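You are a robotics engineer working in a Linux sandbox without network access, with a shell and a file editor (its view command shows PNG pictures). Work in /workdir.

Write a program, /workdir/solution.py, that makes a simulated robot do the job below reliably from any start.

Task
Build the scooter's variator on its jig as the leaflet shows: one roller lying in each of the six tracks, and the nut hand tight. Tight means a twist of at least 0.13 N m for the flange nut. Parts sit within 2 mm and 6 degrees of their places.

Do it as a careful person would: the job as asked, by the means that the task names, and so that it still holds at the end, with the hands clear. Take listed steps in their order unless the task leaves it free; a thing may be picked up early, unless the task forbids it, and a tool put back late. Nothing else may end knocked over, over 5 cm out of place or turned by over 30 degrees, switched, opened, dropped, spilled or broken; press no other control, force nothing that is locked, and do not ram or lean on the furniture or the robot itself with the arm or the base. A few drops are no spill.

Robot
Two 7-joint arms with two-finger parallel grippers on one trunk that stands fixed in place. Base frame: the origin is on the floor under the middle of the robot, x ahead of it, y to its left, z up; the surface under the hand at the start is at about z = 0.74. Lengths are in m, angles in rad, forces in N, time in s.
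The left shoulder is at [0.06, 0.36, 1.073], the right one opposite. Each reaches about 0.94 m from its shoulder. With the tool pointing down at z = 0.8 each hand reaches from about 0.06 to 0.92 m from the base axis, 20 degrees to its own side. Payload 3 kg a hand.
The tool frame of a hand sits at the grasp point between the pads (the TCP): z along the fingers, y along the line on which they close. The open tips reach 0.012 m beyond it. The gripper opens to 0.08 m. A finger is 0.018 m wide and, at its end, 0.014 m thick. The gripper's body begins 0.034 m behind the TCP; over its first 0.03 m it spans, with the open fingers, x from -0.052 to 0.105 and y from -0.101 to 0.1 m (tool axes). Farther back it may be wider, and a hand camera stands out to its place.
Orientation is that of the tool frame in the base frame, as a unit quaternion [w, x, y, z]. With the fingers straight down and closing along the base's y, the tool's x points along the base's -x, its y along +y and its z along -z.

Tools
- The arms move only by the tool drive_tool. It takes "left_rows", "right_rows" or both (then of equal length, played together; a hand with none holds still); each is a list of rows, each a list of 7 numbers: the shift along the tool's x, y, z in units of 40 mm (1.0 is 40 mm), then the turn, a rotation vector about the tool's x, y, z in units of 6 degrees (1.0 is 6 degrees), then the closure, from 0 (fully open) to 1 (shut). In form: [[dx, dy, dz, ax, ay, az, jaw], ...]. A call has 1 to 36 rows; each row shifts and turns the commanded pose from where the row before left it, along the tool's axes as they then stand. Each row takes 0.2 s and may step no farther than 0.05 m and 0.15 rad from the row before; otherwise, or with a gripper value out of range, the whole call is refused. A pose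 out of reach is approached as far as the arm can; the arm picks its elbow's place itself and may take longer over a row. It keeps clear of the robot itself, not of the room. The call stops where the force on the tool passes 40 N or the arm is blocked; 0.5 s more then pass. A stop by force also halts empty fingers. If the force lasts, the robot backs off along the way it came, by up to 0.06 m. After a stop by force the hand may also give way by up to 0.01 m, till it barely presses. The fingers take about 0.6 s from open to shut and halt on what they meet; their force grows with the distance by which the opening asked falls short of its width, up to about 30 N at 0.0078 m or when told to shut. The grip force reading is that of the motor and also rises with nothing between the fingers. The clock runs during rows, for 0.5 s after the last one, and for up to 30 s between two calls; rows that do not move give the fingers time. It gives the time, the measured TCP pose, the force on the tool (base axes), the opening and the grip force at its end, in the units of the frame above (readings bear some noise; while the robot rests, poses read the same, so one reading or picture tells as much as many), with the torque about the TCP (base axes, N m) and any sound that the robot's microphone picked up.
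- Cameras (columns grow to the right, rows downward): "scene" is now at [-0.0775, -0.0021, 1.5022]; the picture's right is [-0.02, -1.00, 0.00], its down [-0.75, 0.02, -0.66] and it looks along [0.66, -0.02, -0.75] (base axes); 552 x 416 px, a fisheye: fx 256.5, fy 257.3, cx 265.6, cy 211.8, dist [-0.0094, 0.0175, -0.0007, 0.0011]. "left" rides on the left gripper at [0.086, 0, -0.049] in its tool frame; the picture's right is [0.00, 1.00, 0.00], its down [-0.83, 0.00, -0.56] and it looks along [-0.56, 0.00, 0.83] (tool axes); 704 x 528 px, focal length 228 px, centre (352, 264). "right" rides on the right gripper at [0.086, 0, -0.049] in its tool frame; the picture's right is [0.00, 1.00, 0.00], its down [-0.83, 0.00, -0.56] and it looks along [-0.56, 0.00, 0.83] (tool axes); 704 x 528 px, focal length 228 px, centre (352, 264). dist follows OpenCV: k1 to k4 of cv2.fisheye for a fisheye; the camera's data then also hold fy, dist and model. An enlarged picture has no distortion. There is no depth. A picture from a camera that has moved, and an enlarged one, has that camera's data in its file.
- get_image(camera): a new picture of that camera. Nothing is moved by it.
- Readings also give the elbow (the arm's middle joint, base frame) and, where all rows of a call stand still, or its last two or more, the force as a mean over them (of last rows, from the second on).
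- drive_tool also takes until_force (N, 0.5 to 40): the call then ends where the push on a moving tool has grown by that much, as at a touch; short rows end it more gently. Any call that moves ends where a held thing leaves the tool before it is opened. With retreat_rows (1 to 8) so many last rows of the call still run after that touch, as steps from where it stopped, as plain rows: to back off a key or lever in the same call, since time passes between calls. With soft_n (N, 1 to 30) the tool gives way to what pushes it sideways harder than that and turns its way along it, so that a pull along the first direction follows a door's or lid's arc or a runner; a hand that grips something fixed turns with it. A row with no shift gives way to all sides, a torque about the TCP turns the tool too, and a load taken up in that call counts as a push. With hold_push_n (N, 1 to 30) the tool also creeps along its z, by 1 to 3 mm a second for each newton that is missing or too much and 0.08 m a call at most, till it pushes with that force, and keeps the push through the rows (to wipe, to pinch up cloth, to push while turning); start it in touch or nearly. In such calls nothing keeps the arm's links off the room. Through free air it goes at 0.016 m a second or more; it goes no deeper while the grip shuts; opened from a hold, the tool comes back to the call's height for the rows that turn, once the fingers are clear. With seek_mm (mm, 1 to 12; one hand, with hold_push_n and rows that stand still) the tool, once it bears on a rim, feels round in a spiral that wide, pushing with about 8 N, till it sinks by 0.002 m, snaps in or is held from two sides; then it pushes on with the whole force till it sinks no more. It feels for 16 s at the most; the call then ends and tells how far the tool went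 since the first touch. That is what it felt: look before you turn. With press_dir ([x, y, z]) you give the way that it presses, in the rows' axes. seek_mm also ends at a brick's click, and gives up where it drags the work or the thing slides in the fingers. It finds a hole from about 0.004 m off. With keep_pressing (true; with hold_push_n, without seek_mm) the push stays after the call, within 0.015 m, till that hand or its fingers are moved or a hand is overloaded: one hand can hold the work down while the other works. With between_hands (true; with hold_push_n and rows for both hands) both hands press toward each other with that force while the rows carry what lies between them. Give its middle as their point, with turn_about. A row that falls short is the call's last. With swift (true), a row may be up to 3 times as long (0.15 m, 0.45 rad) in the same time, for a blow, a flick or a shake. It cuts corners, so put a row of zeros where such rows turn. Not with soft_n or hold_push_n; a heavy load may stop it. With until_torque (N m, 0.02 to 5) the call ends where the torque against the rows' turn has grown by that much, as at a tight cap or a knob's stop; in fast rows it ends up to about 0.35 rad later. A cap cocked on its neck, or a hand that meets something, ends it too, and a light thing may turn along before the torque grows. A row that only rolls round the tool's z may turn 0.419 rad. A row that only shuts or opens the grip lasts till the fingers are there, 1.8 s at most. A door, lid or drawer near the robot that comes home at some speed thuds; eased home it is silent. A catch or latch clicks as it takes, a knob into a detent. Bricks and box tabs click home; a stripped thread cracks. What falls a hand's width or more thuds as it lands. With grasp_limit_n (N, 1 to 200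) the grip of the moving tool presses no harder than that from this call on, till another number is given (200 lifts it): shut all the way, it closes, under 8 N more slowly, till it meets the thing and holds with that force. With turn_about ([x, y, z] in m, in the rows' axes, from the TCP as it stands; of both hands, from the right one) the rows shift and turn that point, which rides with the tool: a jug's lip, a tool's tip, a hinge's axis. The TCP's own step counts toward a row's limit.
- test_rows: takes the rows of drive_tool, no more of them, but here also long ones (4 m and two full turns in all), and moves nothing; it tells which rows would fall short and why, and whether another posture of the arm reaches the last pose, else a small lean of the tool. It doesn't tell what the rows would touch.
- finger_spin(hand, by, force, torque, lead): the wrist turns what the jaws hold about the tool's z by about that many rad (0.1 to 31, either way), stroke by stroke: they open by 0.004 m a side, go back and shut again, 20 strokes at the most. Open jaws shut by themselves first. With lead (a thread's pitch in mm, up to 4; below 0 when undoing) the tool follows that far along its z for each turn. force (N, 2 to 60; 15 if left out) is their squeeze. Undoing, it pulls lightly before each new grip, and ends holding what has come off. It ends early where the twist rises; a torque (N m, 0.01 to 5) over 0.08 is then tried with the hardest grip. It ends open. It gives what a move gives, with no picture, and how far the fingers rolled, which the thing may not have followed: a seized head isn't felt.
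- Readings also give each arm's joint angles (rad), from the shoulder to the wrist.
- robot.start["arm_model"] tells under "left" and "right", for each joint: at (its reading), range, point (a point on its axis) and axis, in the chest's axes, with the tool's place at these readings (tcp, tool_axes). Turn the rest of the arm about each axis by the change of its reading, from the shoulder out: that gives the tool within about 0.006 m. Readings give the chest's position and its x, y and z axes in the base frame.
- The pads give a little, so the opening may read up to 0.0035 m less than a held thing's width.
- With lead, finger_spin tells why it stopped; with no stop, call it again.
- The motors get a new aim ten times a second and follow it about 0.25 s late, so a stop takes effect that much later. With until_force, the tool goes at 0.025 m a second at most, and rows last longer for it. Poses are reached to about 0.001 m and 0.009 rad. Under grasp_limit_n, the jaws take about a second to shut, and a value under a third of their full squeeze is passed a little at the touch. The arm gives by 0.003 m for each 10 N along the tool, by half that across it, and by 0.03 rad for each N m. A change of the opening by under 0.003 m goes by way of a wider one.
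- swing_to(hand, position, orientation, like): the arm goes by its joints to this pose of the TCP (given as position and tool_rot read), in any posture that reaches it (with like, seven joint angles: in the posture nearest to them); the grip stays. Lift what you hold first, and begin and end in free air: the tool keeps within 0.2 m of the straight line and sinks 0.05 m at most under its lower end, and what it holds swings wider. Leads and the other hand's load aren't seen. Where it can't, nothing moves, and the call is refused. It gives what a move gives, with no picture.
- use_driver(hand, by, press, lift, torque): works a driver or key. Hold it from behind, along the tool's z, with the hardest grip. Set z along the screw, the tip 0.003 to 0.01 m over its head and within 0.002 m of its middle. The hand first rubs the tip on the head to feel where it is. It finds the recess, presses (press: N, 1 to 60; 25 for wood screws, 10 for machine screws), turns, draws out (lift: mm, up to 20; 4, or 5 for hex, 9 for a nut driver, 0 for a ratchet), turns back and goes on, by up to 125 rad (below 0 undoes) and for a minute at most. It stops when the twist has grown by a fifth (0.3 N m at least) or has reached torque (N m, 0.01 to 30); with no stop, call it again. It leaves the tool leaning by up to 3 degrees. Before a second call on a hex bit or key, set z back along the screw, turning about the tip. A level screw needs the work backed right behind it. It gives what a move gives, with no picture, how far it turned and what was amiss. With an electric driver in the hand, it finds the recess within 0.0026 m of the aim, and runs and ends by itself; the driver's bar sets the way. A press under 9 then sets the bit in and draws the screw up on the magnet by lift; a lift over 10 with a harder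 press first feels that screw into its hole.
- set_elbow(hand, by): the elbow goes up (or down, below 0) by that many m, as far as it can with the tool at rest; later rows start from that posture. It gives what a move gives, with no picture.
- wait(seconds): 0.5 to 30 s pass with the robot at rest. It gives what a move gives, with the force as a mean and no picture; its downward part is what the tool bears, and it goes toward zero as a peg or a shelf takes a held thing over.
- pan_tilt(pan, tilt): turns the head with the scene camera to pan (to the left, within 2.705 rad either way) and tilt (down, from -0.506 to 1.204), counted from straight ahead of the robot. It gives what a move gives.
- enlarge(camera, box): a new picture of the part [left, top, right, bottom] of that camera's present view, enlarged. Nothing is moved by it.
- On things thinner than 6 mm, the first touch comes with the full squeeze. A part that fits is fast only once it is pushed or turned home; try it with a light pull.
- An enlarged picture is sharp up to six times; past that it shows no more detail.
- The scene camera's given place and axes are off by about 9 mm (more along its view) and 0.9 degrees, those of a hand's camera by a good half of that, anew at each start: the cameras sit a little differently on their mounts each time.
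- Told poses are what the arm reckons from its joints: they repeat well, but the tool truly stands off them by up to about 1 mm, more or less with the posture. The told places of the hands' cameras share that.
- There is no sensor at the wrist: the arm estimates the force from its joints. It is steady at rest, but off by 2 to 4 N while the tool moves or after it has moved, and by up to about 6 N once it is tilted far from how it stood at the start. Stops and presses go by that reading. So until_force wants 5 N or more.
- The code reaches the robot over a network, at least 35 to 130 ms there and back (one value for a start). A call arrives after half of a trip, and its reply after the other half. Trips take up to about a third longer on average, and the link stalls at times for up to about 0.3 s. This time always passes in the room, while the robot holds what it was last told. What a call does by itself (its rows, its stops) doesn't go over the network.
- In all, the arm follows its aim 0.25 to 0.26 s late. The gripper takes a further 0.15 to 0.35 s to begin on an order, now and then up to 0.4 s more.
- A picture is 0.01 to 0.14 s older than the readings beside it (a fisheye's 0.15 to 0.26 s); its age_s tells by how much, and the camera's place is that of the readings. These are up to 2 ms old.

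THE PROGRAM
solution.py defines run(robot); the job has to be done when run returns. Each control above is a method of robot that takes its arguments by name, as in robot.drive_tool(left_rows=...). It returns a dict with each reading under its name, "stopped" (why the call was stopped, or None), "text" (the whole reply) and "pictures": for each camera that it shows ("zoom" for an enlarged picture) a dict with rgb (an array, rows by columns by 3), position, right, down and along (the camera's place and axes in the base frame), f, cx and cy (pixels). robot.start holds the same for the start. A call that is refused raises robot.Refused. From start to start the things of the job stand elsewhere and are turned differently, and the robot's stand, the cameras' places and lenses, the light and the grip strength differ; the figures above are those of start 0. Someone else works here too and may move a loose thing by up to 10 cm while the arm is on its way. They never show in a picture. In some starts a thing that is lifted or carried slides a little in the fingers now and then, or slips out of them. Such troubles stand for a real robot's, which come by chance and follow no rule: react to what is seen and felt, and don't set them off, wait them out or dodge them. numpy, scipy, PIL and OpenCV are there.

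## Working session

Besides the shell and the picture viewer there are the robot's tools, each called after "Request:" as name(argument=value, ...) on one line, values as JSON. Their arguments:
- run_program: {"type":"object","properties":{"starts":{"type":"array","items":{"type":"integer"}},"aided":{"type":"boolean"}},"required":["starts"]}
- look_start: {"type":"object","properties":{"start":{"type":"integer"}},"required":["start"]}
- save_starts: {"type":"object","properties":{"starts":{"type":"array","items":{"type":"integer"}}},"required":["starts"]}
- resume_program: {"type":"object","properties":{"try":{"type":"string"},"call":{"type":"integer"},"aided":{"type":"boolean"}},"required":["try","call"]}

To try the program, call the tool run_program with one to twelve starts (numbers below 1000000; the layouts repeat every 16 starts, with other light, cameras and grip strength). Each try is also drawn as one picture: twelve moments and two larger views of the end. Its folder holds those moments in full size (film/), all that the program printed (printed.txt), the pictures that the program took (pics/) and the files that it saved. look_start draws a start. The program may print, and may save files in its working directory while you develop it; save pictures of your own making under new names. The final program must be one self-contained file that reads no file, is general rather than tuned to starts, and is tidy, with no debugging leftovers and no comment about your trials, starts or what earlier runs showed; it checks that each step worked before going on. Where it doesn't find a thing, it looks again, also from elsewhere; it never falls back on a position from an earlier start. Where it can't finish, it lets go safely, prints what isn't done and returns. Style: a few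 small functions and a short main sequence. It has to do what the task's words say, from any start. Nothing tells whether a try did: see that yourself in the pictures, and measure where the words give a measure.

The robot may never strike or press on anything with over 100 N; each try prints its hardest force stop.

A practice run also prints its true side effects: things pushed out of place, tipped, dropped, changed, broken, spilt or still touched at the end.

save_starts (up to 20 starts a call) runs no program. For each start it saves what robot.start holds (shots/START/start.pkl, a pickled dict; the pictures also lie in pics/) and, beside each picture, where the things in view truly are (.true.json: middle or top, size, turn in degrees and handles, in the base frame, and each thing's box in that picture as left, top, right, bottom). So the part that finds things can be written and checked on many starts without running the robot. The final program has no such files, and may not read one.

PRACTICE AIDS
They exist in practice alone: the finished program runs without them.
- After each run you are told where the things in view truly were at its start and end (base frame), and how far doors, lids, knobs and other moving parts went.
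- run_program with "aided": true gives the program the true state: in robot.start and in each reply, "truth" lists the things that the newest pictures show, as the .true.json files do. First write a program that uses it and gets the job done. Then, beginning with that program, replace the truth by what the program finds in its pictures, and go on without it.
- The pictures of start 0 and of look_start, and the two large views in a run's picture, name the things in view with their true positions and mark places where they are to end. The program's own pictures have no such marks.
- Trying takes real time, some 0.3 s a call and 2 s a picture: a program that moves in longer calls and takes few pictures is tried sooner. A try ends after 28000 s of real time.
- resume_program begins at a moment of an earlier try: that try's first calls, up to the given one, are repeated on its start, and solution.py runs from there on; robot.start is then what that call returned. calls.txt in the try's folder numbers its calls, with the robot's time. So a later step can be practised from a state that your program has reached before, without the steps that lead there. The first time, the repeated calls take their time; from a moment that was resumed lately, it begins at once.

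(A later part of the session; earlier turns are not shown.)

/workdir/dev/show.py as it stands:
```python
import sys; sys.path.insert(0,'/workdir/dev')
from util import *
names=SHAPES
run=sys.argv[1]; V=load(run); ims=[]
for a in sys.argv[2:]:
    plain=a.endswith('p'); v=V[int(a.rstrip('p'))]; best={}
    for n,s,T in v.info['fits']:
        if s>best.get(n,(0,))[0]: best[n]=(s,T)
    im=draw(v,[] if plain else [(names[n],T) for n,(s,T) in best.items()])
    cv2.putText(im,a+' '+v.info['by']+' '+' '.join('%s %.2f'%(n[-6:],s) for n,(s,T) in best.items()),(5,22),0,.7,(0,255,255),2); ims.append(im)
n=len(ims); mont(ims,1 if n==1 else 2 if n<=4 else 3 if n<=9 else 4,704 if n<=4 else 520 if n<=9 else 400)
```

```bash
cd /workdir && cat src/7_job.py src/8_main.py
```

```text
# ------------------------------------------------------------------- looking

def go(bench, hand, goal, **options):
    """Takes a hand to a pose, with the other one out of the way."""
    for other in bench.hands:
        if other is not hand:
            park(bench, other)
    hand.travel(goal, bench.blocks(), **options)


def park(bench, hand):
    if norm((hand.aim - hand.home)[:3, 3]) > 20:
        hand.retire(bench.blocks())


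def find_jig(bench, hand):
    for x, y in itertools.product((600, 480), (-100, 100, -300)):
        go(bench, hand, shift((x, y, 1050)) @ attitude(0))
        view = hand.look(np.array([x + 100, y, TABLE]), 500)
        for pixel in itertools.islice(view.patches(RED, 190, 0.15, lambda points: points[..., 0] < 1200), 3):
            point = view.on_level(pixel, TABLE + 14) - Z * 14
            guesses = [shift(point) @ turn(Z * yaw) for yaw in range(-60, 61, 5)]
            score, T = locate(hand.look(point, 150), JIG, guesses, 50, (9, 9, 9, 1, 1, 4))
            if score > 0.6:
                return shift(T[:3, 3] * (1, 1, 0) + Z * TABLE) @ turn(Z * bearing(T[:3, 0]))
    raise Mishap("the jig is not to be seen")


def calibrate(bench, hand):
    """Finds how a hand's camera sits from views of the jig; gives the jig's pose as that hand has it."""
    point, slack = apply(bench.jig, Z * 40), (9, 9, 9, 2, 2, 2)
    views, seen = [], []
    for yaw, tip, distance in ((-170, 25, 220), (-110, 0, 200), (-50, 15, 260), (90, 10, 200), (30, -20, 200),
                               (0, 0, 200)):
        go(bench, hand, hand.facing(point, distance, bearing(point - hand.shoulder) + hand.sign * yaw, tip), land=False)
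        view = hand.look(point - Z * 20, 105)
        _, T = locate(view, JIG, [bench.jig @ turn(Z * a) for a in (-2, 0, 2)], 25, slack)
        score, T = refine(view, JIG, T, slack)
        if score > 0.6:
            views.append(view)
            seen.append(T)
    if len(views) < 4:
        raise Mishap(f"the {hand.side} camera does not see the jig well")
    hand.white = np.percentile(views[-1].colours(apply(seen[-1], LABEL)), 75, axis=0)
    hand.mount, jig = fit_mount(views, seen, bench.jig)
    return jig


def scan(bench, hand, y, tip=0.0):
    """Looks anew at a strip of the table, y to the left of the jig."""
    point = apply(bench.jig, (-40, y, 0))
    hand.set_gap(80, move=False)
    go(bench, hand, hand.facing(point, 320, 0, tip), land=False)
    if 200 < abs(y) < 350:
        bench.find_board(hand.look(apply(bench.jig, (-75, 275 * hand.sign, 0)), 220), hand.sign)
    bench.forget(point, 75, Y)
    for x in (-140, 10):
        bench.find_parts(hand.look(apply(bench.jig, (x, y, 0)), 125))


def survey(bench):
    """Finds the jig, sets both hands by it, and finds the parts."""
    bench.set_jig(find_jig(bench, bench.hands[0]))
    for hand in bench.hands:
        jig = calibrate(bench, hand)
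        if hand is bench.hands[0]:
            bench.set_jig(raised(jig, TABLE - jig[2, 3]))
        hand.aim = shift((bench.jig - jig)[:3, 3]) @ hand.aim
        hand.offset = hand.offset + (bench.jig - jig)[:3, 3]
        for y in (225, 75, 375, 525):
            scan(bench, hand, y * hand.sign)


def find(bench, shape):
    """The loose parts of a shape; looks for one, from other places too, if none is known."""
    last = bench.last_place[1] - bench.jig[1, 3]
    strips = sorted(range(-525, 526, 150), key=lambda y: abs(y - last))
    for y, tip in [(last, 10)] + [(y, 20) for y in strips] + [(y * 6 / 7, -10) for y in strips] + [(None, None)]:
        parts = [part for part in bench.loose if part.shape is shape]
        if parts:
            return [part for part in parts if bench.on_work(part.middle)] or parts
        if y is not None:
            scan(bench, bench.hands[int(y > 0)], y, tip)
    raise Mishap(f"no {shape.name} is to be seen")


def inspect(bench, hand, part, pose):
    """A part as a hand sees it from a pose close by, or from above if the view from there is poor."""
    if bench.on_work(part.middle):
        return part
    eye = (pose @ hand.mount)[:3, 3]
    poor = bench.hides(part, eye) or angle_between(eye - part.middle, Z) > 52
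    go(bench, hand, hand.above(part.middle) if poor else pose, land=False)
    bench.forget(part.middle, part.shape.radius + 3)
    bench.last_place = part.middle
    for radius in (part.shape.radius + 25, 130):
        bench.find_parts(hand.look(part.middle, radius))
        near = [other for other in bench.loose if other.shape is part.shape and norm(other.middle - part.middle) < 15]
        if near:
            return near[0]
    return None


def regard(bench, hand):
    """Corrects the pose of the part in a hand by a picture."""
    shape, held = hand.load.shape, hand.load.pose
    view = hand.look(apply(hand.pose, hand.load.middle), 1.3 * max(shape.radius, shape.height / 2) + 6)
    view = bench.screened(view, shape)
    guesses = [view.tool @ held @ turn(Z * a) for a in ((0, -15, 15, 30) if shape is NUT else (0,))]
    slack = (2, 2, 2, 3, 3, 3)
    fits = [refine(view, shape, view.tool @ shift(Z * slide) @ held, slack) for slide in (0, -2.5, 2.5)]
    fits.append(locate(view, shape, guesses, 5, slack))
    score, T = max(fits, key=lambda fit: fit[0] * (view.fills(shape, fit[1]) if shape is ROLLER else 1))
    if score > 0.35:
        seen = Part(shape, inv(view.tool) @ T)
        ray = seen.middle - hand.mount[:3, 3]
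        doubt = (seen.middle - hand.load.middle)[0] * (shape is ROLLER)  # the fingers hide its distance
        hand.load = Part(shape, shift(-doubt * ray / ray[0]) @ seen.pose)
    return score > 0.35


def view_work(bench, hand, from_above=False):
    """A picture of the work, from the robot's side or from above."""
    point = apply(bench.jig, Z * 72)
    pose = hand.above(point) if from_above else hand.facing(point, 160, bearing(point - hand.shoulder))
    go(bench, hand, pose, land=False)
    view = hand.look(point, 52)
    bench.refit(view)
    return view


def check_work(bench, hand, shape):
    """Looks which parts of a shape sit in their places; tells whether they are more than before."""
    before = bench.missing(shape)
    hand.set_gap(45, move=False)
    view = view_work(bench, hand, from_above=shape is ROLLER)
    bench.forget(bench.jig[:3, 3], 43)
    if shape is ROLLER:
        for seat in bench.seats(shape):
            bench.check_track(view, seat)
    else:
        for seat in bench.free_seats(shape):
            bench.check_seat(view, shape, seat)
    if shape is PLATE:
        bench.refit(view)
    if shape in (ROLLER, BUSH, WASHER, NUT) and bench.missing(shape) >= before:
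        bench.find_stray(view, shape)
    return bench.missing(shape) < before


# ------------------------------------------------------------------ handling

NUDGES = np.vstack([np.zeros(3)] + [polar(radius, first + np.array([0, 180, 90, 270]))
                                    for radius, first in ((1.0, 0), (1.5, 45), (2.2, 0))])


def pick(bench, plan):
    hand, shape, tool = plan.hand, plan.part.shape, plan.start @ plan.grip.tool
    flat = shape.height < 3 and apply(plan.grip.tool, FINGER)[:, 2].min() > 0
    hand.set_gap(plan.grip.width + OPENING, move=False)
    go(bench, hand, drawn_up(tool, 35))
    bench.forget(plan.part.middle, shape.radius + 3)
    if hand.feel(raised(tool, -2 * flat), 5) > 2.5 + 2 * flat:
        raise Mishap(f"something is in the way of the fingers at the {shape.name}")
    hand.set_gap(0)
    if not 0.65 * plan.grip.width < hand.gap < plan.grip.width + 4.5:
        hand.set_gap(plan.grip.width + OPENING)
        raise Mishap(f"the fingers missed the {shape.name}")
    hand.load = Part(shape, shift((inv(hand.pose) @ tool)[:3, 3] * (1, 0, 1)) @ inv(plan.grip.tool))
    hand.move(drawn_up(hand.aim, 20), 8)


def let_go(hand, wider=OPENING):
    hand.load = None
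    hand.set_gap(hand.gap + wider)
    hand.play(hand.path(hand.aim, raised(hand.aim, 45), 20))
    hand.aim = hand.pose if hand.misses(hand.aim) else hand.aim


def carry(bench, hand, pose):
    """Brings the part in a hand to a pose, or higher if it would be hidden there; tells whether it is seen."""
    tool = pose @ inv(hand.load.pose)
    go(bench, hand, raised(tool, 30 * bench.hides(Part(hand.load.shape, pose), (tool @ hand.mount)[:3, 3])))
    return regard(bench, hand)


def lower(bench, hand, goal, short, seek=False):
    """Lowers the part in a hand till it is less than some way short of a pose, trying a little to
    each side where it is caught. Gives the shift by which it went down."""
    for nudge in apply(turn(Z * (bearing(hand.aim[:3, 1]) - 90)), NUDGES[:5] if seek else NUDGES):
        tool = shift(nudge) @ goal @ inv(hand.load.pose)
        hand.move(raised(tool, max(hand.aim[2, 3] - tool[2, 3], 0)))
        if hand.feel(tool) > short and seek:
            hand.press([hand.aim] * 2, 10, seek_mm=2.5)
        if hand.pose[2, 3] - tool[2, 3] < short:
            return nudge
        hand.move(raised(hand.aim, hand.pose[2, 3] + 4 - hand.aim[2, 3]), 8)
        regard(bench, hand)
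    raise Mishap(f"the {hand.load.shape.name} does not go down")


def set_down(bench, hand, pose):
    """Sets the part in a hand on the table."""
    shape = hand.load.shape
    carry(bench, hand, raised(pose, 25))
    hand.feel(raised(pose, -1) @ inv(hand.load.pose))
    let_go(hand)
    bench.sightings.append(bench.settled(shape, pose))


def put_away(bench, hand):
    """Sets the part in a hand on a free spot, as nearly at rest as the grip allows."""
    shape, spot = hand.load.shape, free_spot(bench, hand.load) + Z * 8
    places = [(min(tilt, abs(tilt - 90) + 20 if shape.topples else 180) / 3, shape.resting(spot, tilt, yaw))
              for tilt in range(0, 181, 15) for yaw in range(0, 360, 30)]
    _, poses = best_holds(hand, shape, [Grip(inv(hand.load.pose), hand.gap, 0)], places, bench.blocks())
    set_down(bench, hand, raised(poses[0], -8))


def shove(bench, part, goals):
    """Looks closely at a part that seems hemmed in and, if it is, pushes it into the open."""
    hand = bench.hands[int(part.middle[1] > 0)]
    hand.set_gap(60, move=False)
    part = inspect(bench, hand, part, hand.above(part.middle))
    if not part or choose(bench, [part], goals):
        return
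    cost, hand, tool, way = plan_shove(bench, part)
    if cost == np.inf:
        raise Mishap(f"there is no way to take hold of the {part.shape.name}")
    hand.set_gap(0, move=False)
    go(bench, hand, raised(tool, 30))
    bench.forget(part.middle, 1)
    bench.last_place = part.middle + way
    if hand.feel(tool) > 4:
        raise Mishap(f"something is in the way of the fingers at the {part.shape.name}")
    hand.play(hand.path(tool, shift(way) @ tool, 3), until_force=25)
    hand.move(shift(Z * 40 - 3 * unit(way)) @ hand.aim, 15)


def fetch(bench, shape, goals):
    """Picks up a part so that it can be brought to a goal, by way of the table if need be."""
    for _ in range(7):
        parts = find(bench, shape)
        plan = choose(bench, parts, goals)
        if not plan:
            shove(bench, parts[0], goals)
            continue
        plan.hand.set_gap(plan.grip.width + OPENING, move=False)
        part = inspect(bench, plan.hand, plan.part, plan.start @ plan.grip.tool @ shift(-Z * 60))
        holds = pick_plans(bench, [plan.hand], part) if part else []
        if part and plan.stopover:
            plan = complete(bench, holds + pinch_plans(bench, [plan.hand], part), [(0, plan.goal)])
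            if plan:
                pick(bench, plan)
                set_down(bench, plan.hand, plan.goal)
        elif plan := complete(bench, holds, goals):
            pick(bench, plan)
            return plan
    raise Mishap(f"the {shape.name} could not be brought into a good grip")


def turn_sheave(bench, angle):
    """Turns the sheave on the shaft by one of its pins, or by the bush on it."""
    sheave, = bench.fitted(SHEAVE)
    arc = [sheave.pose @ turn(Z * a) for a in np.linspace(0, angle, int(abs(angle) / 6) + 3)]
    blocks = [TABLE_TOP] + bench.furniture + sheave.blocks[:3] + sum((p.blocks for p in bench.fitted(PLATE)), [])
    options = []
    for hand, seat in itertools.product(bench.hands, ON_SHEAVE[BUSH]):
        shape, knob = (PIN, seat[:3, 3] * (1, 1, 0)) if bench.is_free(BUSH, sheave.pose @ seat) else (BUSH, seat[:3, 3])
        grips = [grip._replace(tool=T @ grip.tool) for grip in GRIPS[shape] for T in PIN.likenesses]
        tools = np.array([shift(apply(T, knob)) for T in arc])[:, None] @ np.array([grip.tool for grip in grips])
        costs = hold_costs(hand, tools[[0, len(arc) // 2, -1]], grips[0].width, blocks).max(axis=0)
        costs += [grip.cost + (hand is not bench.hands[0]) for grip in grips] + bench.whim(len(grips))
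        options.append((costs.min(), hand, list(tools[:, costs.argmin()]), grips[0].width))
    cost, hand, tools, width = min(options, key=lambda option: option[0])
    if cost == np.inf:
        raise Mishap("no pin of the sheave is within reach")
    hand.set_gap(width + OPENING, move=False)
    go(bench, hand, raised(tools[0], 25))
    if hand.feel(tools[0]) > 2:
        raise Mishap("something is in the way of the fingers at the sheave")
    hand.set_gap(width - 3.5)
    hand.follow(tools[1:])
    let_go(hand)
    bench.move_built(sheave, arc[-1], ROTOR)
    view_work(bench, hand, from_above=True)


# ------------------------------------------------------------------ building

def bring_seat_near(bench, shape):
    """Turns the sheave while all its free seats are much harder to reach than they could be."""
    grips = [grip for grip in GRIPS[shape] if (grip.width == 13 if shape is ROLLER else grip.cost < 0.4)]
    for _ in range(3):
        sheave, angles = bench.fitted(SHEAVE)[0], np.arange(-180, 180, 15)
        first, *others = [inv(sheave.pose) @ seat for seat in bench.free_seats(shape)]
        costs = []
        for T in [bench.on_shaft(SEATS[SHEAVE], bearing(sheave.pose[:3, 0]) + a) for a in angles]:
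            blocks = [block for part in bench.built if part is not sheave for block in part.blocks[:2]
                      if part.shape not in ON_SHEAVE] + Part(SHEAVE, T).blocks + bench.furniture
            costs.append(min(best_holds(hand, shape, grips, releases(shape, T @ first), blocks)[0].min()
                             for hand in bench.hands))
        costs = np.array(costs) + bench.whim(len(costs))
        here = [0] + [bearing(apply(seat, shape.middle)) - bearing(apply(first, shape.middle)) for seat in others]
        if not np.interp(here, angles, np.minimum(costs, 99), period=360).min() > min(costs) + 3:
            return
        turns = wrap(angles[costs < min(costs) + 1.2, None] - here).ravel()
        turn_sheave(bench, np.clip(min(turns, key=abs), -60, 60))


def square_sheave(bench):
    """Turns the sheave, and the plate with it, as the leaflet shows them."""
    for _ in range(3):
        error = wrap(SHEAVE_YAW - bearing((inv(bench.jig) @ bench.fitted(PLATE)[0].pose)[:3, 0]), 120)
        if abs(error) < 2:
            return
        turn_sheave(bench, error)


def lay_roller(bench, plan):
    """Lowers a roller into its track, and lets go only once it is between the track's walls."""
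    hand, over = plan.hand, inv(bench.fitted(SHEAVE)[0].pose) @ plan.goal
    carry(bench, hand, raised(plan.goal, 22))
    if norm(hand.load.middle - apply(inv(plan.grip.tool), ROLLER.middle)) > 2.5:
        raise Mishap("the roller has shifted in the fingers")
    outward = unit((apply(plan.goal, ROLLER.middle) - bench.jig[:3, 3]) * (1, 1, 0))
    slant, trim = Z + 0.15 * outward, 0.0
    for side in (0, 0, 0.7, -0.7) * 2 + (1.3, -1.3):
        bench.refit(hand.look(apply(bench.jig, Z * 72), 52))
        tool = bench.fitted(SHEAVE)[0].pose @ over @ shift(Z * (side - trim)) @ plan.grip.tool
        hand.move(shift(14 * slant) @ tool)
        if hand.feel(tool, 2.5) < 1.3:
            return let_go(hand, 4)
        trim += 0.5 * ((hand.pose - tool)[:3, 3] @ plan.goal[:3, 2] - trim)
        hand.move(shift(22 * slant) @ tool, 15)
    raise Mishap("the roller does not go into its track")


def plug_bush(bench, plan):
    """Slides a bush onto its pin, and then, taking the pin along, into the plate's hole."""
    hand, goal = plan.hand, plan.goal
    holes = apply(bench.fitted(PLATE)[0].pose, PINS)
    hole = holes[norm(holes - goal[:3, 3], axis=1).argmin()]
    if not carry(bench, hand, raised(goal, 17.5)):
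        raise Mishap("the guide bush has shifted in the fingers")
    nudge = lower(bench, hand, raised(goal, 7), 2.5)
    lower(bench, hand, placed(goal, (*(hole + nudge)[:2], goal[2, 3] - 2)), 2.8, seek=True)
    let_go(hand)


def slide_on_shaft(bench, plan):
    hand, goal = plan.hand, plan.goal
    if not carry(bench, hand, raised(goal, TABLE + SHAFT_TIP + 4.5 - goal[2, 3])):
        raise Mishap(f"the {hand.load.shape.name} has shifted in the fingers")
    lower(bench, hand, goal, 2.5)
    let_go(hand)


def build_in(bench, shape):
    """Brings one part of a shape into its place."""
    if bench.setbacks and check_work(bench, bench.hands[bench.setbacks % 2 - 1], shape):
        return
    if shape in ON_SHEAVE and not any(bench.on_work(part.middle) for part in bench.loose):
        bring_seat_near(bench, shape)
    if shape is ROLLER:
        bench.centre()
    if shape is WASHER:
        square_sheave(bench)
    plan = fetch(bench, shape, [place for seat in bench.free_seats(shape) for place in releases(shape, seat)])
    {ROLLER: lay_roller, BUSH: plug_bush}.get(shape, slide_on_shaft)(bench, plan)
    if not check_work(bench, plan.hand, shape):
        raise Mishap(f"the {shape.name} does not sit in its place")


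def see_nut(bench, hand):
    """The height and the yaw of the nut on the shaft, corrected by a picture."""
    nut, = bench.fitted(NUT)
    view = bench.screened(hand.look(nut.middle, 26), NUT)
    guesses = [raised(T, z) for T in spun(nut.pose, 60, 20) for z in (0, -2.5, 2.5)]
    score, T = max((refine(view, NUT, T, (0.3, 0.3, 2, 1, 1, 10)) for T in guesses), key=lambda fit: fit[0])
    T = T if score > 0.35 else nut.pose
    return T[2, 3] - TABLE, bearing(T[:3, 0])


def plan_strokes(bench):
    """The hand, the grip, and the range of the nut's yaw (from, to) through which they can best turn it."""
    yaws, nut = np.arange(0, 720, 10), bench.fitted(NUT)[0]
    grips = [grip for grip in GRIPS[NUT] if grip.width == 19 and grip.cost < 3]
    poses = np.array([bench.on_shaft(NUT_SEAT, yaw) for yaw in yaws])
    options = []
    for hand in bench.hands:
        costs = hold_costs(hand, poses[:, None] @ np.array([grip.tool for grip in grips]), 21, bench.blocks(nut))
        for span, first in itertools.product((6, 7, 13, 19), range(36)):
            worst = costs[first:first + span + 1].max(axis=0) + [grip.cost for grip in grips]
            options.append((worst.min() + 30 / span, hand, grips[worst.argmin()], yaws[first + span], yaws[first]))
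    cost, *best = min(options, key=lambda option: option[0])
    if cost == np.inf:
        raise Mishap("the nut is out of reach")
    return best


def tighten(bench):
    """Turns the nut down, stroke by stroke, till it resists enough to force the jaws apart."""
    hand, grip, most, least = plan_strokes(bench)

    def tools(height, start, end, step, pitch=0.0):
        return [bench.on_shaft(height + pitch * (yaw - start) / 360, yaw) @ grip.tool
                for yaw in np.linspace(start, end, int(abs(end - start) / step) + 2)]

    hand.set_gap(28, move=False)
    go(bench, hand, bench.on_shaft(SEATS[NUT] + 20, most - 30) @ grip.tool)
    yaw = most - 30
    for stroke in range(70):
        last = yaw
        if stroke % 3 == 0:
            height, yaw = see_nut(bench, hand)
        yaw = most - (most - yaw) % 60
        hand.set_gap(28, move=False)
        hand.play([hand.aim] + tools(height if stroke else SEATS[NUT] + 20, last, yaw, 24), (0.6, 0.6), swift=True)
        if not stroke and hand.feel(bench.on_shaft(height, yaw) @ grip.tool) > 3:
            raise Mishap("something is in the way of the fingers at the nut")
        hand.set_gap(0)
        gap = hand.gap
        bench.set_jig(shift((hand.pose - hand.aim)[:3, 3] * (0.4, 0.4, 0)) @ bench.jig)  # the jig may creep
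        while yaw > least:
            end = max(least, yaw - (25 if height < NUT_SEAT + 1.5 else 360))
            stop = hand.play(tools(height - 0.7 * (height > 98), yaw, end, 14, 1.5), until_torque=0.45, swift=True)
            reached = end + wrap(bearing((hand.pose @ inv(grip.tool))[:3, 0]) - end)
            height, yaw = height - 1.5 * (yaw - reached) / 360, reached if stop else end
            if hand.gap > gap + 0.6 and height < NUT_SEAT + 1.5:
                return let_go(hand)
            if stop:
                break
        bench.move_built(bench.fitted(NUT)[0], bench.on_shaft(height, yaw))
    raise Mishap("the nut does not get tight")


# ------------------------------------------------------------------- the job

def clear_hands(bench):
    """Sets down what the hands hold, and gets them clear of the table."""
    for hand in bench.hands:
        hand.aim = hand.pose
        if not hand.load and hand.pose[2, 3] < TABLE + 160:
            bench.last_place = hand.pose[:3, 3]
            let_go(hand)
        if hand.tangled:
            hand.retire(bench.blocks())
        if hand.load:
            put_away(bench, hand)


def recover(bench):
    """Clears the hands after a mishap, and looks at the table where it happened."""
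    clear_hands(bench)
    if bench.jig is not None and (bench.built or bench.sightings):
        y = bench.last_place[1] - bench.jig[1, 3]
        scan(bench, bench.hands[int(y > 0)], y, 10)


def persist(bench, step, *arguments):
    """Does a step, and tries it again after a mishap."""
    for bench.setbacks in range(min(8, bench.patience)):
        try:
            if bench.setbacks:
                recover(bench)
            return step(bench, *arguments)
        except Mishap as mishap:
            bench.patience -= 1
            print(f"Setback: {mishap}.")
    raise Mishap("too many setbacks")


def run(robot):
    bench = Bench([Hand(robot, "right"), Hand(robot, "left")])
    try:
        persist(bench, survey)
        for shape in ORDER:
            while bench.missing(shape):
                persist(bench, build_in, shape)
        persist(bench, tighten)
    except Mishap:
        missing = [f"{shape.name} ({bench.missing(shape)})" for shape in ORDER if bench.missing(shape)]
        print(f"Not done: the nut is not tight; parts not built in: {', '.join(missing) or 'none'}.")
    for step in [clear_hands] + [functools.partial(park, hand=hand) for hand in bench.hands]:
        with contextlib.suppress(Mishap):
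            step(bench)
```

```bash
cd /workdir && cat src/1_base.py src/4_hand.py
```

```text
"""Builds the scooter's variator on its jig, in the order of the leaflet.

Lengths are in mm and angles in degrees, except where the robot is spoken to.
A pose is a 4 x 4 matrix. A part's frame has its origin in the middle of the
face that is down when it is built in, and its z along its axis.
"""
import contextlib
import functools
import itertools
from typing import NamedTuple

import cv2
import numpy as np
from scipy.optimize import least_squares
from scipy.spatial.transform import Rotation

X, Y, Z = np.eye(3)
inv, norm = np.linalg.inv, np.linalg.norm
TABLE = 740.0


class Mishap(Exception):
    """A step went wrong, and may be tried again."""


# ------------------------------------------------------------------ geometry

def turn(vector):
    """The pose that turns about a vector by its length in degrees."""
    T = np.eye(4)
    T[:3, :3] = cv2.Rodrigues(np.radians(np.asarray(vector, float)))[0]
    return T


def shift(vector):
    T = np.eye(4)
    T[:3, 3] = vector
    return T


def placed(T, point):
    """T's orientation at another point."""
    return shift(np.asarray(point) - T[:3, 3]) @ T


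def raised(T, height):
    return shift(Z * height) @ T


def spun(T, period, step):
    """A pose turned about its own axis in steps, through a period."""
    return [T @ turn(Z * angle) for angle in np.arange(0, max(period, 1), step)]


def apply(T, points):
    """Points moved by a pose, or by each of a stack of poses."""
    moved = np.asarray(points) @ np.swapaxes(T[..., :3, :3], -1, -2)
    return moved + (T[:3, 3] if T.ndim == 2 else T[..., None, :3, 3])


def lattice(xs, ys, zs):
    return np.array(list(itertools.product(xs, ys, zs)), float)


def unit(v):
    return v / np.maximum(norm(v, axis=-1, keepdims=True), 1e-12)


def dot(a, b):
    return (a * b).sum(axis=-1)


def polar(radius, angle, z=0.0):
    a = np.radians(angle)
    return np.stack(np.broadcast_arrays(radius * np.cos(a), radius * np.sin(a), z), -1)


def bearing(v):
    return np.degrees(np.arctan2(v[..., 1], v[..., 0]))


def wrap(angle, period=360.0):
    return (angle + period / 2) % period - period / 2


def angle_between(a, b):
    return np.degrees(np.arctan2(norm(np.cross(a, b), axis=-1), dot(a, b)))


def swing(a, b):
    """The shortest turn that takes direction a to direction b."""
    return turn(unit(np.cross(a, b)) * angle_between(a, b))


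def turn_vector(T):
    return np.degrees(Rotation.from_matrix(T[:3, :3]).as_rotvec())


# --------------------------------------------------------------------- hands

OPENING = 7.0  # how much wider than a part the jaws stand around it
EASY_POSTURE = [-0.26, -0.24, 0.0, 2.26, 0.0, 1.12, -0.26]  # joint angles with the elbow up, out of the way

# Points on a finger, from its shut to its open place, and on the rest of the hand.
ACROSS = np.linspace(0, 14 + OPENING / 2, 6)
FINGER = np.vstack([lattice((-9, 9), ACROSS, (-7, -2, 3, 7.5)), lattice((-9, -4.5, 0, 4.5, 9), ACROSS, [12]),
                    lattice((-10, 0, 10), (0, 8, 16, 23), [-15]), lattice((-10, 0, 10), (0, 10, 20, 29), [-24])])
BODY = np.vstack([lattice((-14, -5, 5, 14), range(-100, 101, 10), [-31]),
                  lattice((-24, 24), range(-102, 103, 17), [-43]), lattice((-33, 33), range(-102, 103, 34), (-65, -95)),
                  lattice((-54, -43, -32), (-21, -7, 7, 21), [-42]), lattice([-56], (-21, 0, 21), (-58, -75)),
                  lattice((45, 58), (-20, 0, 20), [-55]), lattice((70, 82), range(-26, 27, 13), [-41]),
                  lattice((95, 107), range(-26, 27, 13), [-47]), lattice([115], (-26, 0, 26), [-75])]
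                 + [circle(68, z, corners=8)[:-1] for z in (-125, -190, -255)])


def hand_points(gap):
    finger = FINGER + Y * gap / 2
    return np.vstack([finger, finger * (1, -1, 1), BODY])


def attitude(yaw, tip=0.0):
    """The tool pointing down, turned by yaw and tipped about its closing line (camera up)."""
    return turn(Z * yaw) @ turn(Y * (180 + tip))


def taut(heights):
    """The heights of a string pulled tight over some heights."""
    string = heights.copy()
    for a, b in itertools.combinations(range(len(heights)), 2):
        string[a:b + 1] = np.maximum(string[a:b + 1], np.linspace(heights[a], heights[b], b - a + 1))
    return string


class Hand:
    """One arm with its gripper and camera."""

    def __init__(self, robot, side):
        self.robot, self.side = robot, side
        self.sign = 1 if side == "left" else -1
        self.shoulder = np.array([60, 360 * self.sign, 1073])
        self.home = shift((520, 480 * self.sign, 1100)) @ attitude(0)
        self.reading, self.jaw, self.tangled = robot.start, 0.0, False
        self.mount, self.offset, self.white = LENS, np.zeros(3), np.ones(3)
        self.aim, self.load = self.pose, None  # load: the part that it holds, in the tool's frame

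    def call(self, control, **arguments):
        try:
            return control(**arguments)
        except self.robot.Refused as refusal:
            raise Mishap(f"the robot refused a call: {refusal}") from refusal

    def read(self, name):
        return self.reading[f"{self.side}_{name}"]

    @property
    def pose(self):
        T = shift(np.array(self.read("position")) * 1000 + self.offset)
        T[:3, :3] = Rotation.from_quat(np.roll(self.read("tool_rot"), -1)).as_matrix()
        return T

    @property
    def gap(self):
        return self.read("width") * 1000

    def posture(self, T):
        """Shoulder to wrist distance, and the three wrist angles, with the elbow up."""
        z = T[..., :3, 2]
        forearm = flange = T[..., :3, 3] - 207 * z - self.shoulder
        for _ in range(4):
            out = unit(forearm - z * dot(forearm, z)[..., None])
            wrist = flange - 88 * out
            length = norm(wrist, axis=-1)
            bend = 0.21 + np.arccos(np.minimum((length ** 2 + 392.8 ** 2 - 326.6 ** 2) / (785.6 * length), 1))
            hinge = unit(np.cross(Z, wrist))
            forearm = unit(wrist * np.cos(bend)[..., None] + np.cross(hinge, wrist) * np.sin(bend)[..., None])
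        roll = -self.sign * np.degrees(np.arctan2(dot(T[..., :3, 1], out), -dot(T[..., :3, 0], out)))
        return length, angle_between(hinge, np.cross(out, z)), angle_between(forearm, z), wrap(roll + 45) - 45

    def strain(self, T):
        """How awkward poses are: 0 is easy, and 1 is the limit of the arm."""
        length, twist, bend, roll = self.posture(T)
        parts = [(length - 660) / 56, (360 - length) / 70, (twist - 25) / 84, (30 - bend) / 22,
                 (np.abs(roll + 45) - 110) / 35]
        return norm(np.maximum(parts, 0), 4, axis=0)

    def split(self, T):
        """An orientation as a lean from straight down and a yaw within the wrist's range."""
        lean = swing(-Z, T[:3, 2])
        yaw = bearing(-(inv(lean) @ T)[:3, 0])
        nominal = bearing(T[:3, 3] - self.shoulder) + self.sign * self.posture(T)[3]
        return turn_vector(lean), nominal + wrap(yaw - nominal)

    def path(self, start, end, step):
        """Poses from start to end, eased at both ends, that keep the wrist in its range."""
        (lean, yaw), (lean_end, yaw_end) = self.split(start), self.split(end)
        way = end[:3, 3] - start[:3, 3]
        ease = 0.7 if step > 10 else 0.0
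        rows = max(norm(way) / step, np.hypot(norm(lean_end - lean), yaw_end - yaw) / 8)
        parts = np.linspace(0, 1, int(rows * (1 + 0.57 * ease)) + 2)[1:]
        return [shift(start[:3, 3] + way * s) @ turn(lean + (lean_end - lean) * s)
                @ attitude(yaw + (yaw_end - yaw) * s)
                for s in (1 - ease) * parts + ease * parts ** 2 * (3 - 2 * parts)]

    def rows(self, poses, stride):
        """The robot's rows for some poses, cut up where they would be too long."""
        rows = []
        for a, b in zip([self.aim] + poses, poses):
            way, rotation = (inv(a) @ b)[:3, 3], turn_vector(inv(a) @ b)
            count = int(max(norm(way) / 49, norm(rotation) / 8.5) / stride) + 1
            rows += [[*(apply(turn(-rotation * k / count), way) / count / 40).tolist(),
                      *(rotation / count / 6).tolist(), self.jaw] for k in range(count)]
        return rows

    def play(self, poses, trust=(0.0, 0.0), **options):
        """Drives through the poses; gives the reason for a stop, if any.

        trust: the shares of the miss at the end, in place and in turn, that the next move makes up for."""
        rows = self.rows(poses, 3 if options.get("swift") else 1)
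        for k in range(0, len(rows), 36):
            self.reading = self.call(self.robot.drive_tool, **{f"{self.side}_rows": rows[k:k + 36]}, **options)
            if self.load and self.gap < 5:
                name, self.load = self.load.shape.name, None
                raise Mishap(f"the {name} has slipped out of the fingers")
            if self.reading["stopped"]:
                self.aim = self.pose
                return self.reading["stopped"]
        miss = inv(poses[-1]) @ self.pose
        self.aim = poses[-1] @ shift(trust[0] * miss[:3, 3]) @ turn(trust[1] * turn_vector(miss))
        return None

    def misses(self, goal):
        return norm((self.pose - goal)[:3, 3]) > 4 or norm(turn_vector(inv(goal) @ self.pose)) > 4

    def follow(self, poses):
        """Drives through free air."""
        goal = poses[-1]
        stop = self.play(poses + [goal], (0.65, 0.3))
        if not stop and self.misses(goal):
            self.aim = self.pose
            stop = self.play(self.path(self.aim, goal, 25) + [goal], (0.65, 0.3))
        self.tangled = self.misses(goal)
        if stop or self.tangled:
            self.aim = self.pose
            raise Mishap(f"the {self.side} hand was stopped: {stop or 'out of reach'}")

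    def move(self, goal, step=45.0):
        self.follow(self.path(self.aim, goal, step))

    def feel(self, goal, step=4.0, force=8.0):
        """Goes down slowly till it touches something; gives the height that is left."""
        start, way = self.aim, unit((goal - self.aim)[:3, 3])
        if self.play(self.path(start, goal, step), until_force=force):
            self.aim = placed(goal, start[:3, 3] + way * (way @ (self.pose - start)[:3, 3]))
        return self.pose[2, 3] - goal[2, 3]

    def press(self, poses, force, **options):
        """Drives through some poses while it presses down."""
        self.play(poses, hold_push_n=force, press_dir=(-self.aim[2, :3]).tolist(), **options)
        self.aim = self.pose

    def route(self, goal, blocks, land):
        """The way to a pose, or else to just over it, as low as the blocks on the way allow."""
        poses = np.array([self.aim] + self.path(self.aim, goal, 45))
        points = hand_points(max(self.gap, 80 * (1 - self.jaw)))
        points = apply(poses, np.vstack([points, self.load.corners]) if self.load else points)
        floor = np.full(points.shape[:2], TABLE + 58)
        for block in blocks:
            if block.summit > TABLE + 45:
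                near = block.distance(points * (1, 1, 0) + Z * block.frame[2, 3]) < 28
                floor[near] = np.maximum(floor[near], block.summit + 15)
        lifts = taut(np.maximum(floor - points[..., 2], 0).max(axis=1))
        route = [raised(T, lift) for T, lift in zip(poses, lifts)]
        return self.path(self.aim, route[0], 25) + route[1:] + (self.path(route[-1], goal, 25) if land else [])

    def retire(self, blocks):
        """Goes out of the way, and there swings the arm by its joints into an easy posture."""
        if self.play(self.route(self.home, blocks, True)):
            raise Mishap(f"the {self.side} hand was stopped on its way back")
        self.reading = self.call(self.robot.swing_to, hand=self.side, position=(self.home[:3, 3] / 1000).tolist(),
                                 orientation=[0, 0, 1, 0], like=EASY_POSTURE)
        self.aim, self.tangled = self.pose, False

    def travel(self, goal, blocks, land=True):
        """Goes to a pose; sets out anew if the shoulder turns over, which would soon bring the arm to a stop."""
        self.follow(self.route(goal, blocks, land))
        if abs(np.degrees(self.read("joint angles")[2])) > 80:
            self.retire(blocks)
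            self.follow(self.route(goal, blocks, land))

    def set_gap(self, gap, move=True):
        self.jaw = float(np.clip(1 - gap / 80, 0, 1))
        if move:
            self.play([self.aim])

    def viewing(self, eye, attitudes):
        """An easy pose, in one of some attitudes, that brings the camera as near to a point as may be."""
        back = unit((self.shoulder - eye) * (1, 1, 0))
        poses = np.array([placed(T, eye + back * pull - (T @ self.mount)[:3, 3])
                          for pull in range(0, 300, 10) for T in attitudes])
        return poses[np.maximum(self.strain(poses), 0.8).argmin()]

    def facing(self, point, distance, yaw, tip=0.0):
        """The same for a camera that faces a point from a distance."""
        return self.viewing(point - distance * (attitude(yaw, tip) @ self.mount)[:3, 2], [attitude(yaw, tip)])

    def above(self, point):
        """The same for a camera right above a point."""
        yaw = bearing(point - self.shoulder)
        return self.viewing(point + Z * 160, [attitude(yaw + self.sign * spin, tip)
                                              for spin, tip in ((0, 30), (-90, 25), (-170, 12))])

    def look(self, point, radius):
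        """An enlarged view of what lies within a radius of a point."""
        q = apply(inv(self.pose @ self.mount), np.vstack([circle(radius, 0), circle(0, radius / 2)]) + point)
        uv = np.clip(q[:, :2] / np.maximum(q[:, 2:], 1) * 228 + (352, 264), 0, (704, 528))
        half = np.array([352, 264]) * max(1 / 6, *np.ptp(uv, axis=0) / (704, 528))
        middle = np.clip((uv.min(axis=0) + uv.max(axis=0)) / 2, half, (704, 528) - half)
        frame = [*(middle - half).tolist(), *(middle + half).tolist()]
        picture = self.call(self.robot.enlarge, camera=self.side, box=frame)["pictures"]["zoom"]
        lens = np.eye(4)
        lens[:3, :3] = Rotation.from_matrix(np.stack([picture[k] for k in ("right", "down", "along")], 1)).as_matrix()
        return View(picture, placed(lens @ inv(LENS), self.pose[:3, 3]), self.mount, self.gap, self.white)
```

```bash
cd /workdir && export OMP_NUM_THREADS=1 && sed -n 1,400p runs/045_start173/log.txt | cut -c1-200 | awk '$1+0>=150 && $1+0<=300' | head -80; python3 dev/show.py 045_start173 41 41p 46 47
```

```text
 155.8 c83       l travel<scan<recover 20 [694.5 -36.9 957.7] err [-0.11  0.63 -0.74] 0.4 gap 80.0 F [ 0.1  0.5 -0.1] Mz 0.02 st 0.70 q 16 -8 82 35 22 53 m30  
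 155.8 c84     look 35 left scan [724.52 -92.37 740.  ] 125
 155.8 c85     look 36 left scan [874.52 -92.51 740.  ] 125
 155.8 c85   scan 17.85 cpu 1.67 [('bush', 0.72, 723, -168, 748), ('shim', 0.59, 760, -54, 741), ('roller', 0.55, 660, -115, 748)]
 162.3 c86       l retire<park<view_work 20 [ 520.6  479.8 1100.4] err [ 0.61 -0.22  0.36] 0.3 gap 80.0 F [2.1 0.2 0.3] Mz -0.02 st 0.00 q -2 -1 65 -14 -12 -14 m-14  
 167.8 c88       r travel<view_work<check_work 18 [ 812.2 -126.7  900.9] err [ 1.09 -0.57  0.31] 0.3 gap 45.0 F [ 0.6 -0.1 -0.3] Mz -0.06 st 0.72 q 11 -10 69 4 12 58 m0  
 167.8 c89     look 37 right view_work [ 864.5  -110.35  812.  ] 52
 167.8 c89     fit check_seat 37 dark shim 0.09 [ 864.46 -110.41  786.42] ax[-0.01  0.01  1.  ] yaw 61.5
 167.8 c89   CHECK dark shim False missing 1 [] strays []
 167.8 c89   STATE 2
 167.8 c89   CHOOSE cpu 0.21 ('right', np.float64(13.3), array([760.33, -54.09, 741.22]), False)
 174.7 c90       r travel<inspect<fetch 28 [745.4 -49.6 812.6] err [ 1.38 -0.41  0.22] 0.2 gap 34.0 F [ 0.3  0.8 -0.7] Mz 0.04 st 0.02 q 21 -50 38 -105 9 53 m-116  
 174.7 c91     look 38 right inspect [760.33 -54.09 741.22] 38.50
 174.7 c91   inspect dark shim 0.76 [759.81 -54.33 739.85] ax[ 0. -0.  1.] yaw -0.1 moved [-0.51 -0.24 -0.36]
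 174.7 c91   PICK dark shim right cost 14.64 w 27 lean 20 tip 20 -> lean 20 tip 20 goal [ 864.5  -110.35  812.  ] ax[0. 0. 1.] yaw -178.1 held [-8.07  0.   11.49] gz 73.0
 177.4 c92       r travel<pick<pick 8 [763.9 -54.4 789.5] err [ 0.39 -0.07  0.1 ] 0.3 gap 34.0 F [ 0.7  1.6 -0.1] Mz 0.03 st 0.24 q 24 -52 33 -123 5 58 m-139  
 179.7 c93       r feel<pick<pick 8 [763.6 -54.6 753.7] err [ 0.09 -0.27  1.3 ] 0.3 gap 34.0 F [1.6 1.  1.7] Mz 0.15 st 0.32 q 22 -53 31 -122 6 62 m-138  
 181.3 c94       r set_gap<pick<pick 1 [763.5 -54.2 753.7] err [-0.01  0.13  1.3 ] 0.4 gap 24.8 F [1.5 1.5 2.2] Mz 0.17 st 0.33 q 22 -53 31 -123 6 62 m-139  
 182.7 c95       r move<pick<pick 4 [763.1 -55.1 772.6] err [-0.41 -0.77  0.2 ] 0.4 gap 24.8 F [-0.3  1.2 -1.2] Mz -0.04 st 0.29 q 23 -52 32 -123 5 60 m-139  
 185.4 c96       r travel<carry<slide_on_shaft 10 [ 868.3 -110.6  863.6] err [ 0.15 -0.37  0.74] 0.3 gap 24.8 F [-0.1  1.9 -0.6] Mz -0.05 st 0.65 q 31 -43 48 -146 2 67 m-159  
 185.4 c97     look 39 right regard [ 864.66 -110.71  850.74] 23.55
 185.4 c97     fit regard 39 dark shim 0.75 [ 864.66 -110.77  849.8 ] ax[ 0. -0.  1.] yaw -178.2
 185.4 c97     fit regard 39 dark shim 0.76 [ 864.89 -110.76  850.08] ax[-0. -0.  1.] yaw -178.2
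 185.4 c97     fit regard 39 dark shim 0.75 [ 864.49 -110.78  849.6 ] ax[ 0.01 -0.    1.  ] yaw -178.4
 185.4 c97     fit regard 39 dark shim 0.75 [ 864.66 -110.77  849.8 ] ax[ 0. -0.  1.] yaw -178.2
 185.4 c97     held True [-7.48  0.07 10.61] change [ 0.34  0.07 -0.23] [ 0.12  0.16 -0.21]
 186.8 c98       r move<lower<slide_on_shaft 2 [ 867.9 -109.9  863.4] err [-0.04  0.27  0.06] 0.2 gap 24.8 F [ 0.   1.2 -0.3] Mz 0.01 st 0.64 q 31 -43 48 -146 2 67 m-158  
 189.4 c99       r feel<lower<slide_on_shaft 10 [ 867.9 -110.5  825.1] err [-0.04 -0.33 -0.42] 0.2 gap 24.8 F [-0.1  2.3 -0.3] Mz 0.14 st 0.70 q 29 -44 46 -146 3 72 m-158  
 189.4 c99   LOWERED [0. 0. 0.]
 190.9 c100      r set_gap<let_go<slide_on_shaft 1 [ 867.9 -110.5  825.3] err [-0.04 -0.33 -0.22] 0.2 gap 31.8 F [ 0.   2.4 -0.5] Mz 0.14 st 0.70 q 29 -44 46 -146 3 71 m-158  
 192.4 c101      r let_go<slide_on_shaft<build_in 4 [ 868.1 -109.7  870.4] err [ 0.16  0.47 -0.12] 0.2 gap 31.8 F [-0.4  2.  -2. ] Mz 0.00 st 0.64 q 30 -43 48 -146 2 67 m-159  
 199.2 c102      r travel<view_work<check_work 31 [ 811.2 -125.4  900.8] err [0.09 0.73 0.21] 0.3 gap 44.7 F [ 0.9  0.6 -0.3] Mz -0.08 st 0.73 q 14 -12 70 5 10 59 m0  
 199.2 c103    look 40 right view_work [ 864.5  -110.35  812.  ] 52
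 199.2 c103    fit check_seat 40 dark shim 0.76 [ 864.64 -110.18  786.89] ax[0.01 0.   1.  ] yaw 61.5
 199.2 c103  CHECK dark shim True missing 0 [([0.1, 0.2, 47.9], 1.0)] strays []
 199.2 c103  STATE 3
 199.2 c103  CHOOSE cpu 1.93 ('right', np.float64(15.0), array([659.82, 146.75, 749.83]), False)
 208.9 c104      r travel<inspect<fetch 32 [605.7 148.  812.1] err [-0.52 -0.2  -0.64] 0.3 gap 26.7 F [ 0.7  2.1 -3.2] Mz 0.01 st 0.72 q 6 -87 36 -61 41 49 m-59  
 208.9 c105    look 41 right inspect [659.82 146.75 749.83] 35.00
 208.9 c105  inspect steel sleeve 0.48 [645.24 146.71 748.16] ax[ 1.   -0.05  0.01] yaw -2.8 moved [-0.6  -0.73 -1.6 ]
 208.9 c105  PICK steel sleeve right cost 15.47 w 20 lean 45 tip 45 -> lean 45 tip -45 goal [ 864.5  -110.35  796.  ] ax[0. 0. 1.] yaw 61.9 held [ 0.35  0.   12.35] gz 70.0
 211.1 c106      r travel<pick<pick 6 [650.3 146.3 791.7] err [ 0.1  -0.17  0.03] 0.3 gap 26.7 F [-0.1  2.1 -2. ] Mz -0.04 st 0.65 q 6 -82 34 -69 38 56 m-66  
 213.3 c107      r feel<pick<pick 8 [650.3 146.5 756.6] err [ 0.1   0.03 -0.07] 0.3 gap 26.7 F [-0.2  2.9 -1.4] Mz -0.04 st 0.67 q 5 -83 34 -66 39 61 m-64  
 214.6 c108      r set_gap<pick<pick 1 [650.5 146.6 756.8] err [0.3  0.13 0.13] 0.3 gap 0.0 F [-0.3  3.4 -1.5] Mz -0.10 st 0.67 q 5 -83 34 -66 39 61 m-64  
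 215.8 c109      r set_gap<pick<pick 1 [650.5 146.5 756.8] err [0.3  0.03 0.13] 0.3 gap 27.0 F [ 0.2  3.1 -1.8] Mz -0.11 st 0.67 q 5 -83 34 -66 39 61 m-64  
 215.8 c109  PRINT Setback: the fingers missed the steel sleeve.
 217.0 c110      r set_gap<let_go<clear_hands 1 [650.4 146.6 756.8] err [-0.1  0.1  0. ] 0.0 gap 34.0 F [ 0.   2.9 -1.7] Mz -0.09 st 0.67 q 5 -83 34 -66 39 61 m-64  
 218.4 c111      r let_go<clear_hands<recover 4 [650.3 146.4 802.4] err [-0.2 -0.1  0.6] 0.0 gap 34.0 F [-0.1  3.1 -3.3] Mz -0.09 st 0.64 q 6 -81 35 -69 38 55 m-67  
 225.9 c112      r retire<park<scan 34 [ 521.9 -480.1 1101.1] err [ 1.9 -0.1  1.1] 0.2 gap 34.0 F [-0.3  1.1 -0.3] Mz -0.02 st 0.00 q -3 -1 64 -14 -11 -13 m-15  
 230.6 c114      l travel<scan<recover 16 [767.  147.7 960.9] err [-1.11 -1.51  2.46] 0.2 gap 80.0 F [ 0.1 -0.1  0.1] Mz 0.08 st 0.60 q 12 -6 83 19 10 50 m15  
 230.6 c115    look 42 left scan [789.76 164.72 740.  ] 220
 230.6 c115    fit find_board 42 board 0.94 [789.74 164.82 739.85] ax[-0.  0.  1.] yaw -0.1
 230.6 c116    look 43 left scan [724.74 146.63 740.  ] 125
 230.6 c117    look 44 left scan [874.74 146.49 740.  ] 125
 230.6 c117  scan 256.85 cpu 1.60 [('washer', 0.83, 730, 135, 763), ('nut', 0.7, 776, 200, 759), ('plate', 0.67, 830, 100, 770), ('sleeve', 0.48, 674, 185, 750)]
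 236.4 c118      l retire<park<view_work 16 [ 519.9  481.2 1098.2] err [-0.09  1.18 -1.84] 0.6 gap 80.0 F [-0.1  1.3  1.1] Mz 0.08 st 0.00 q -1 0 63 -15 -14 -14 m-15  
 241.9 c120      r travel<view_work<check_work 18 [ 812.9 -128.3  900.1] err [ 1.79 -2.17 -0.49] 0.7 gap 45.0 F [ 0.8  0.4 -0.6] Mz 0.03 st 0.73 q 10 -10 69 4 12 59 m1  
 241.9 c121    look 45 right view_work [ 864.5  -110.35  812.  ] 52
 241.9 c121    fit check_seat 45 steel sleeve 0.15 [ 862.87 -109.81  831.7 ] ax[-0. -0.  1.] yaw 62.0
 241.9 c121  CHECK steel sleeve False missing 1 [] strays []
 241.9 c121  STATE 4
 241.9 c121  CHOOSE cpu 0.05 None
 246.4 c122      r retire<park<inspect 18 [ 519.7 -480.  1099.6] err [-0.3  0.  -0.4] 0.3 gap 45.0 F [ 0.6  1.5 -0.3] Mz 0.01 st 0.00 q -1 0 64 -15 -14 -14 m-15  
 252.3 c124      l travel<inspect<shove 21 [660.6 132.2 819.8] err [ 2.16  0.85 -0.28] 0.3 gap 60.0 F [ 2.5  0.8 -1.2] Mz 0.03 st 0.10 q 14 -44 54 -51 13 40 m-56  
 252.3 c125    look 46 left inspect [673.7  185.09 749.83] 35.00
 252.3 c126    look 47 left inspect [673.7  185.09 749.83] 130
 252.3 c126  inspect steel sleeve 0.51 [679.31 170.86 748.86] ax[-0.39  0.92  0.06] yaw 112.8 moved [ 0.18 -1.34 -0.09]
 252.3 c126  STATE 5
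 252.3 c126  CHOOSE cpu 0.05 None
 252.3 c126  SHOVE 9.44 3.94 [-69.28 -40.     0.  ] lean 0 tip -0
 267.1 c127      l travel<shove<fetch 13 [699.1 199.5 800.5] err [0.45 1.44 0.45] 0.4 gap 0.0 F [0.4 0.3 0.3] Mz 0.20 st 0.00 q 18 -18 39 -34 -2 42 m-46  
 269.3 c128      l feel<shove<fetch 8 [698.9 197.5 769.8] err [ 0.25 -0.56 -0.25] 0.4 gap 0.0 F [1.3 0.6 0.2] Mz 0.16 st 0.00 q 16 -19 37 -34 -1 46 m-46  
 275.4 c129      l shove<fetch<build_in 27 [629.2 157.2 770.8] err [-0.17 -0.86  0.75] 0.3 gap 0.0 F [0.9 1.7 1.3] Mz 0.18 st 0.06 q 18 -22 31 -25 1 39 m-40  
 277.0 c130      l move<shove<fetch 5 [631.3 158.2 809.8] err [-0.67 -1.36 -0.25] 0.4 gap 0.0 F [1.6 2.4 0. ] Mz 0.07 st 0.00 q 20 -20 34 -27 -1 35 m-41  ['heard: thud']
 281.0 c131      l travel<scan<find 13 [768.4 146.3 958.6] err [ 0.3  -0.15  0.16] 0.2 gap 79.5 F [0.6 0.8 0.6] Mz 0.04 st 0.64 q 11 -5 83 19 10 51 m16  
 281.0 c132    look 48 left scan [789.76 164.72 740.  ] 220
 281.0 c132    fit find_board 48 board 0.93 [789.98 164.84 739.79] ax[-0.  0.  1.] yaw -0.1
 281.0 c133    look 49 left scan [724.74 143.87 740.  ] 125
 281.0 c134    look 50 left scan [874.74 143.73 740.  ] 125
 281.0 c134  scan 254.10 cpu 1.65 [('washer', 0.83, 730, 135, 763), ('nut', 0.68, 776, 200, 759), ('plate', 0.67, 830, 100, 770)]
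```

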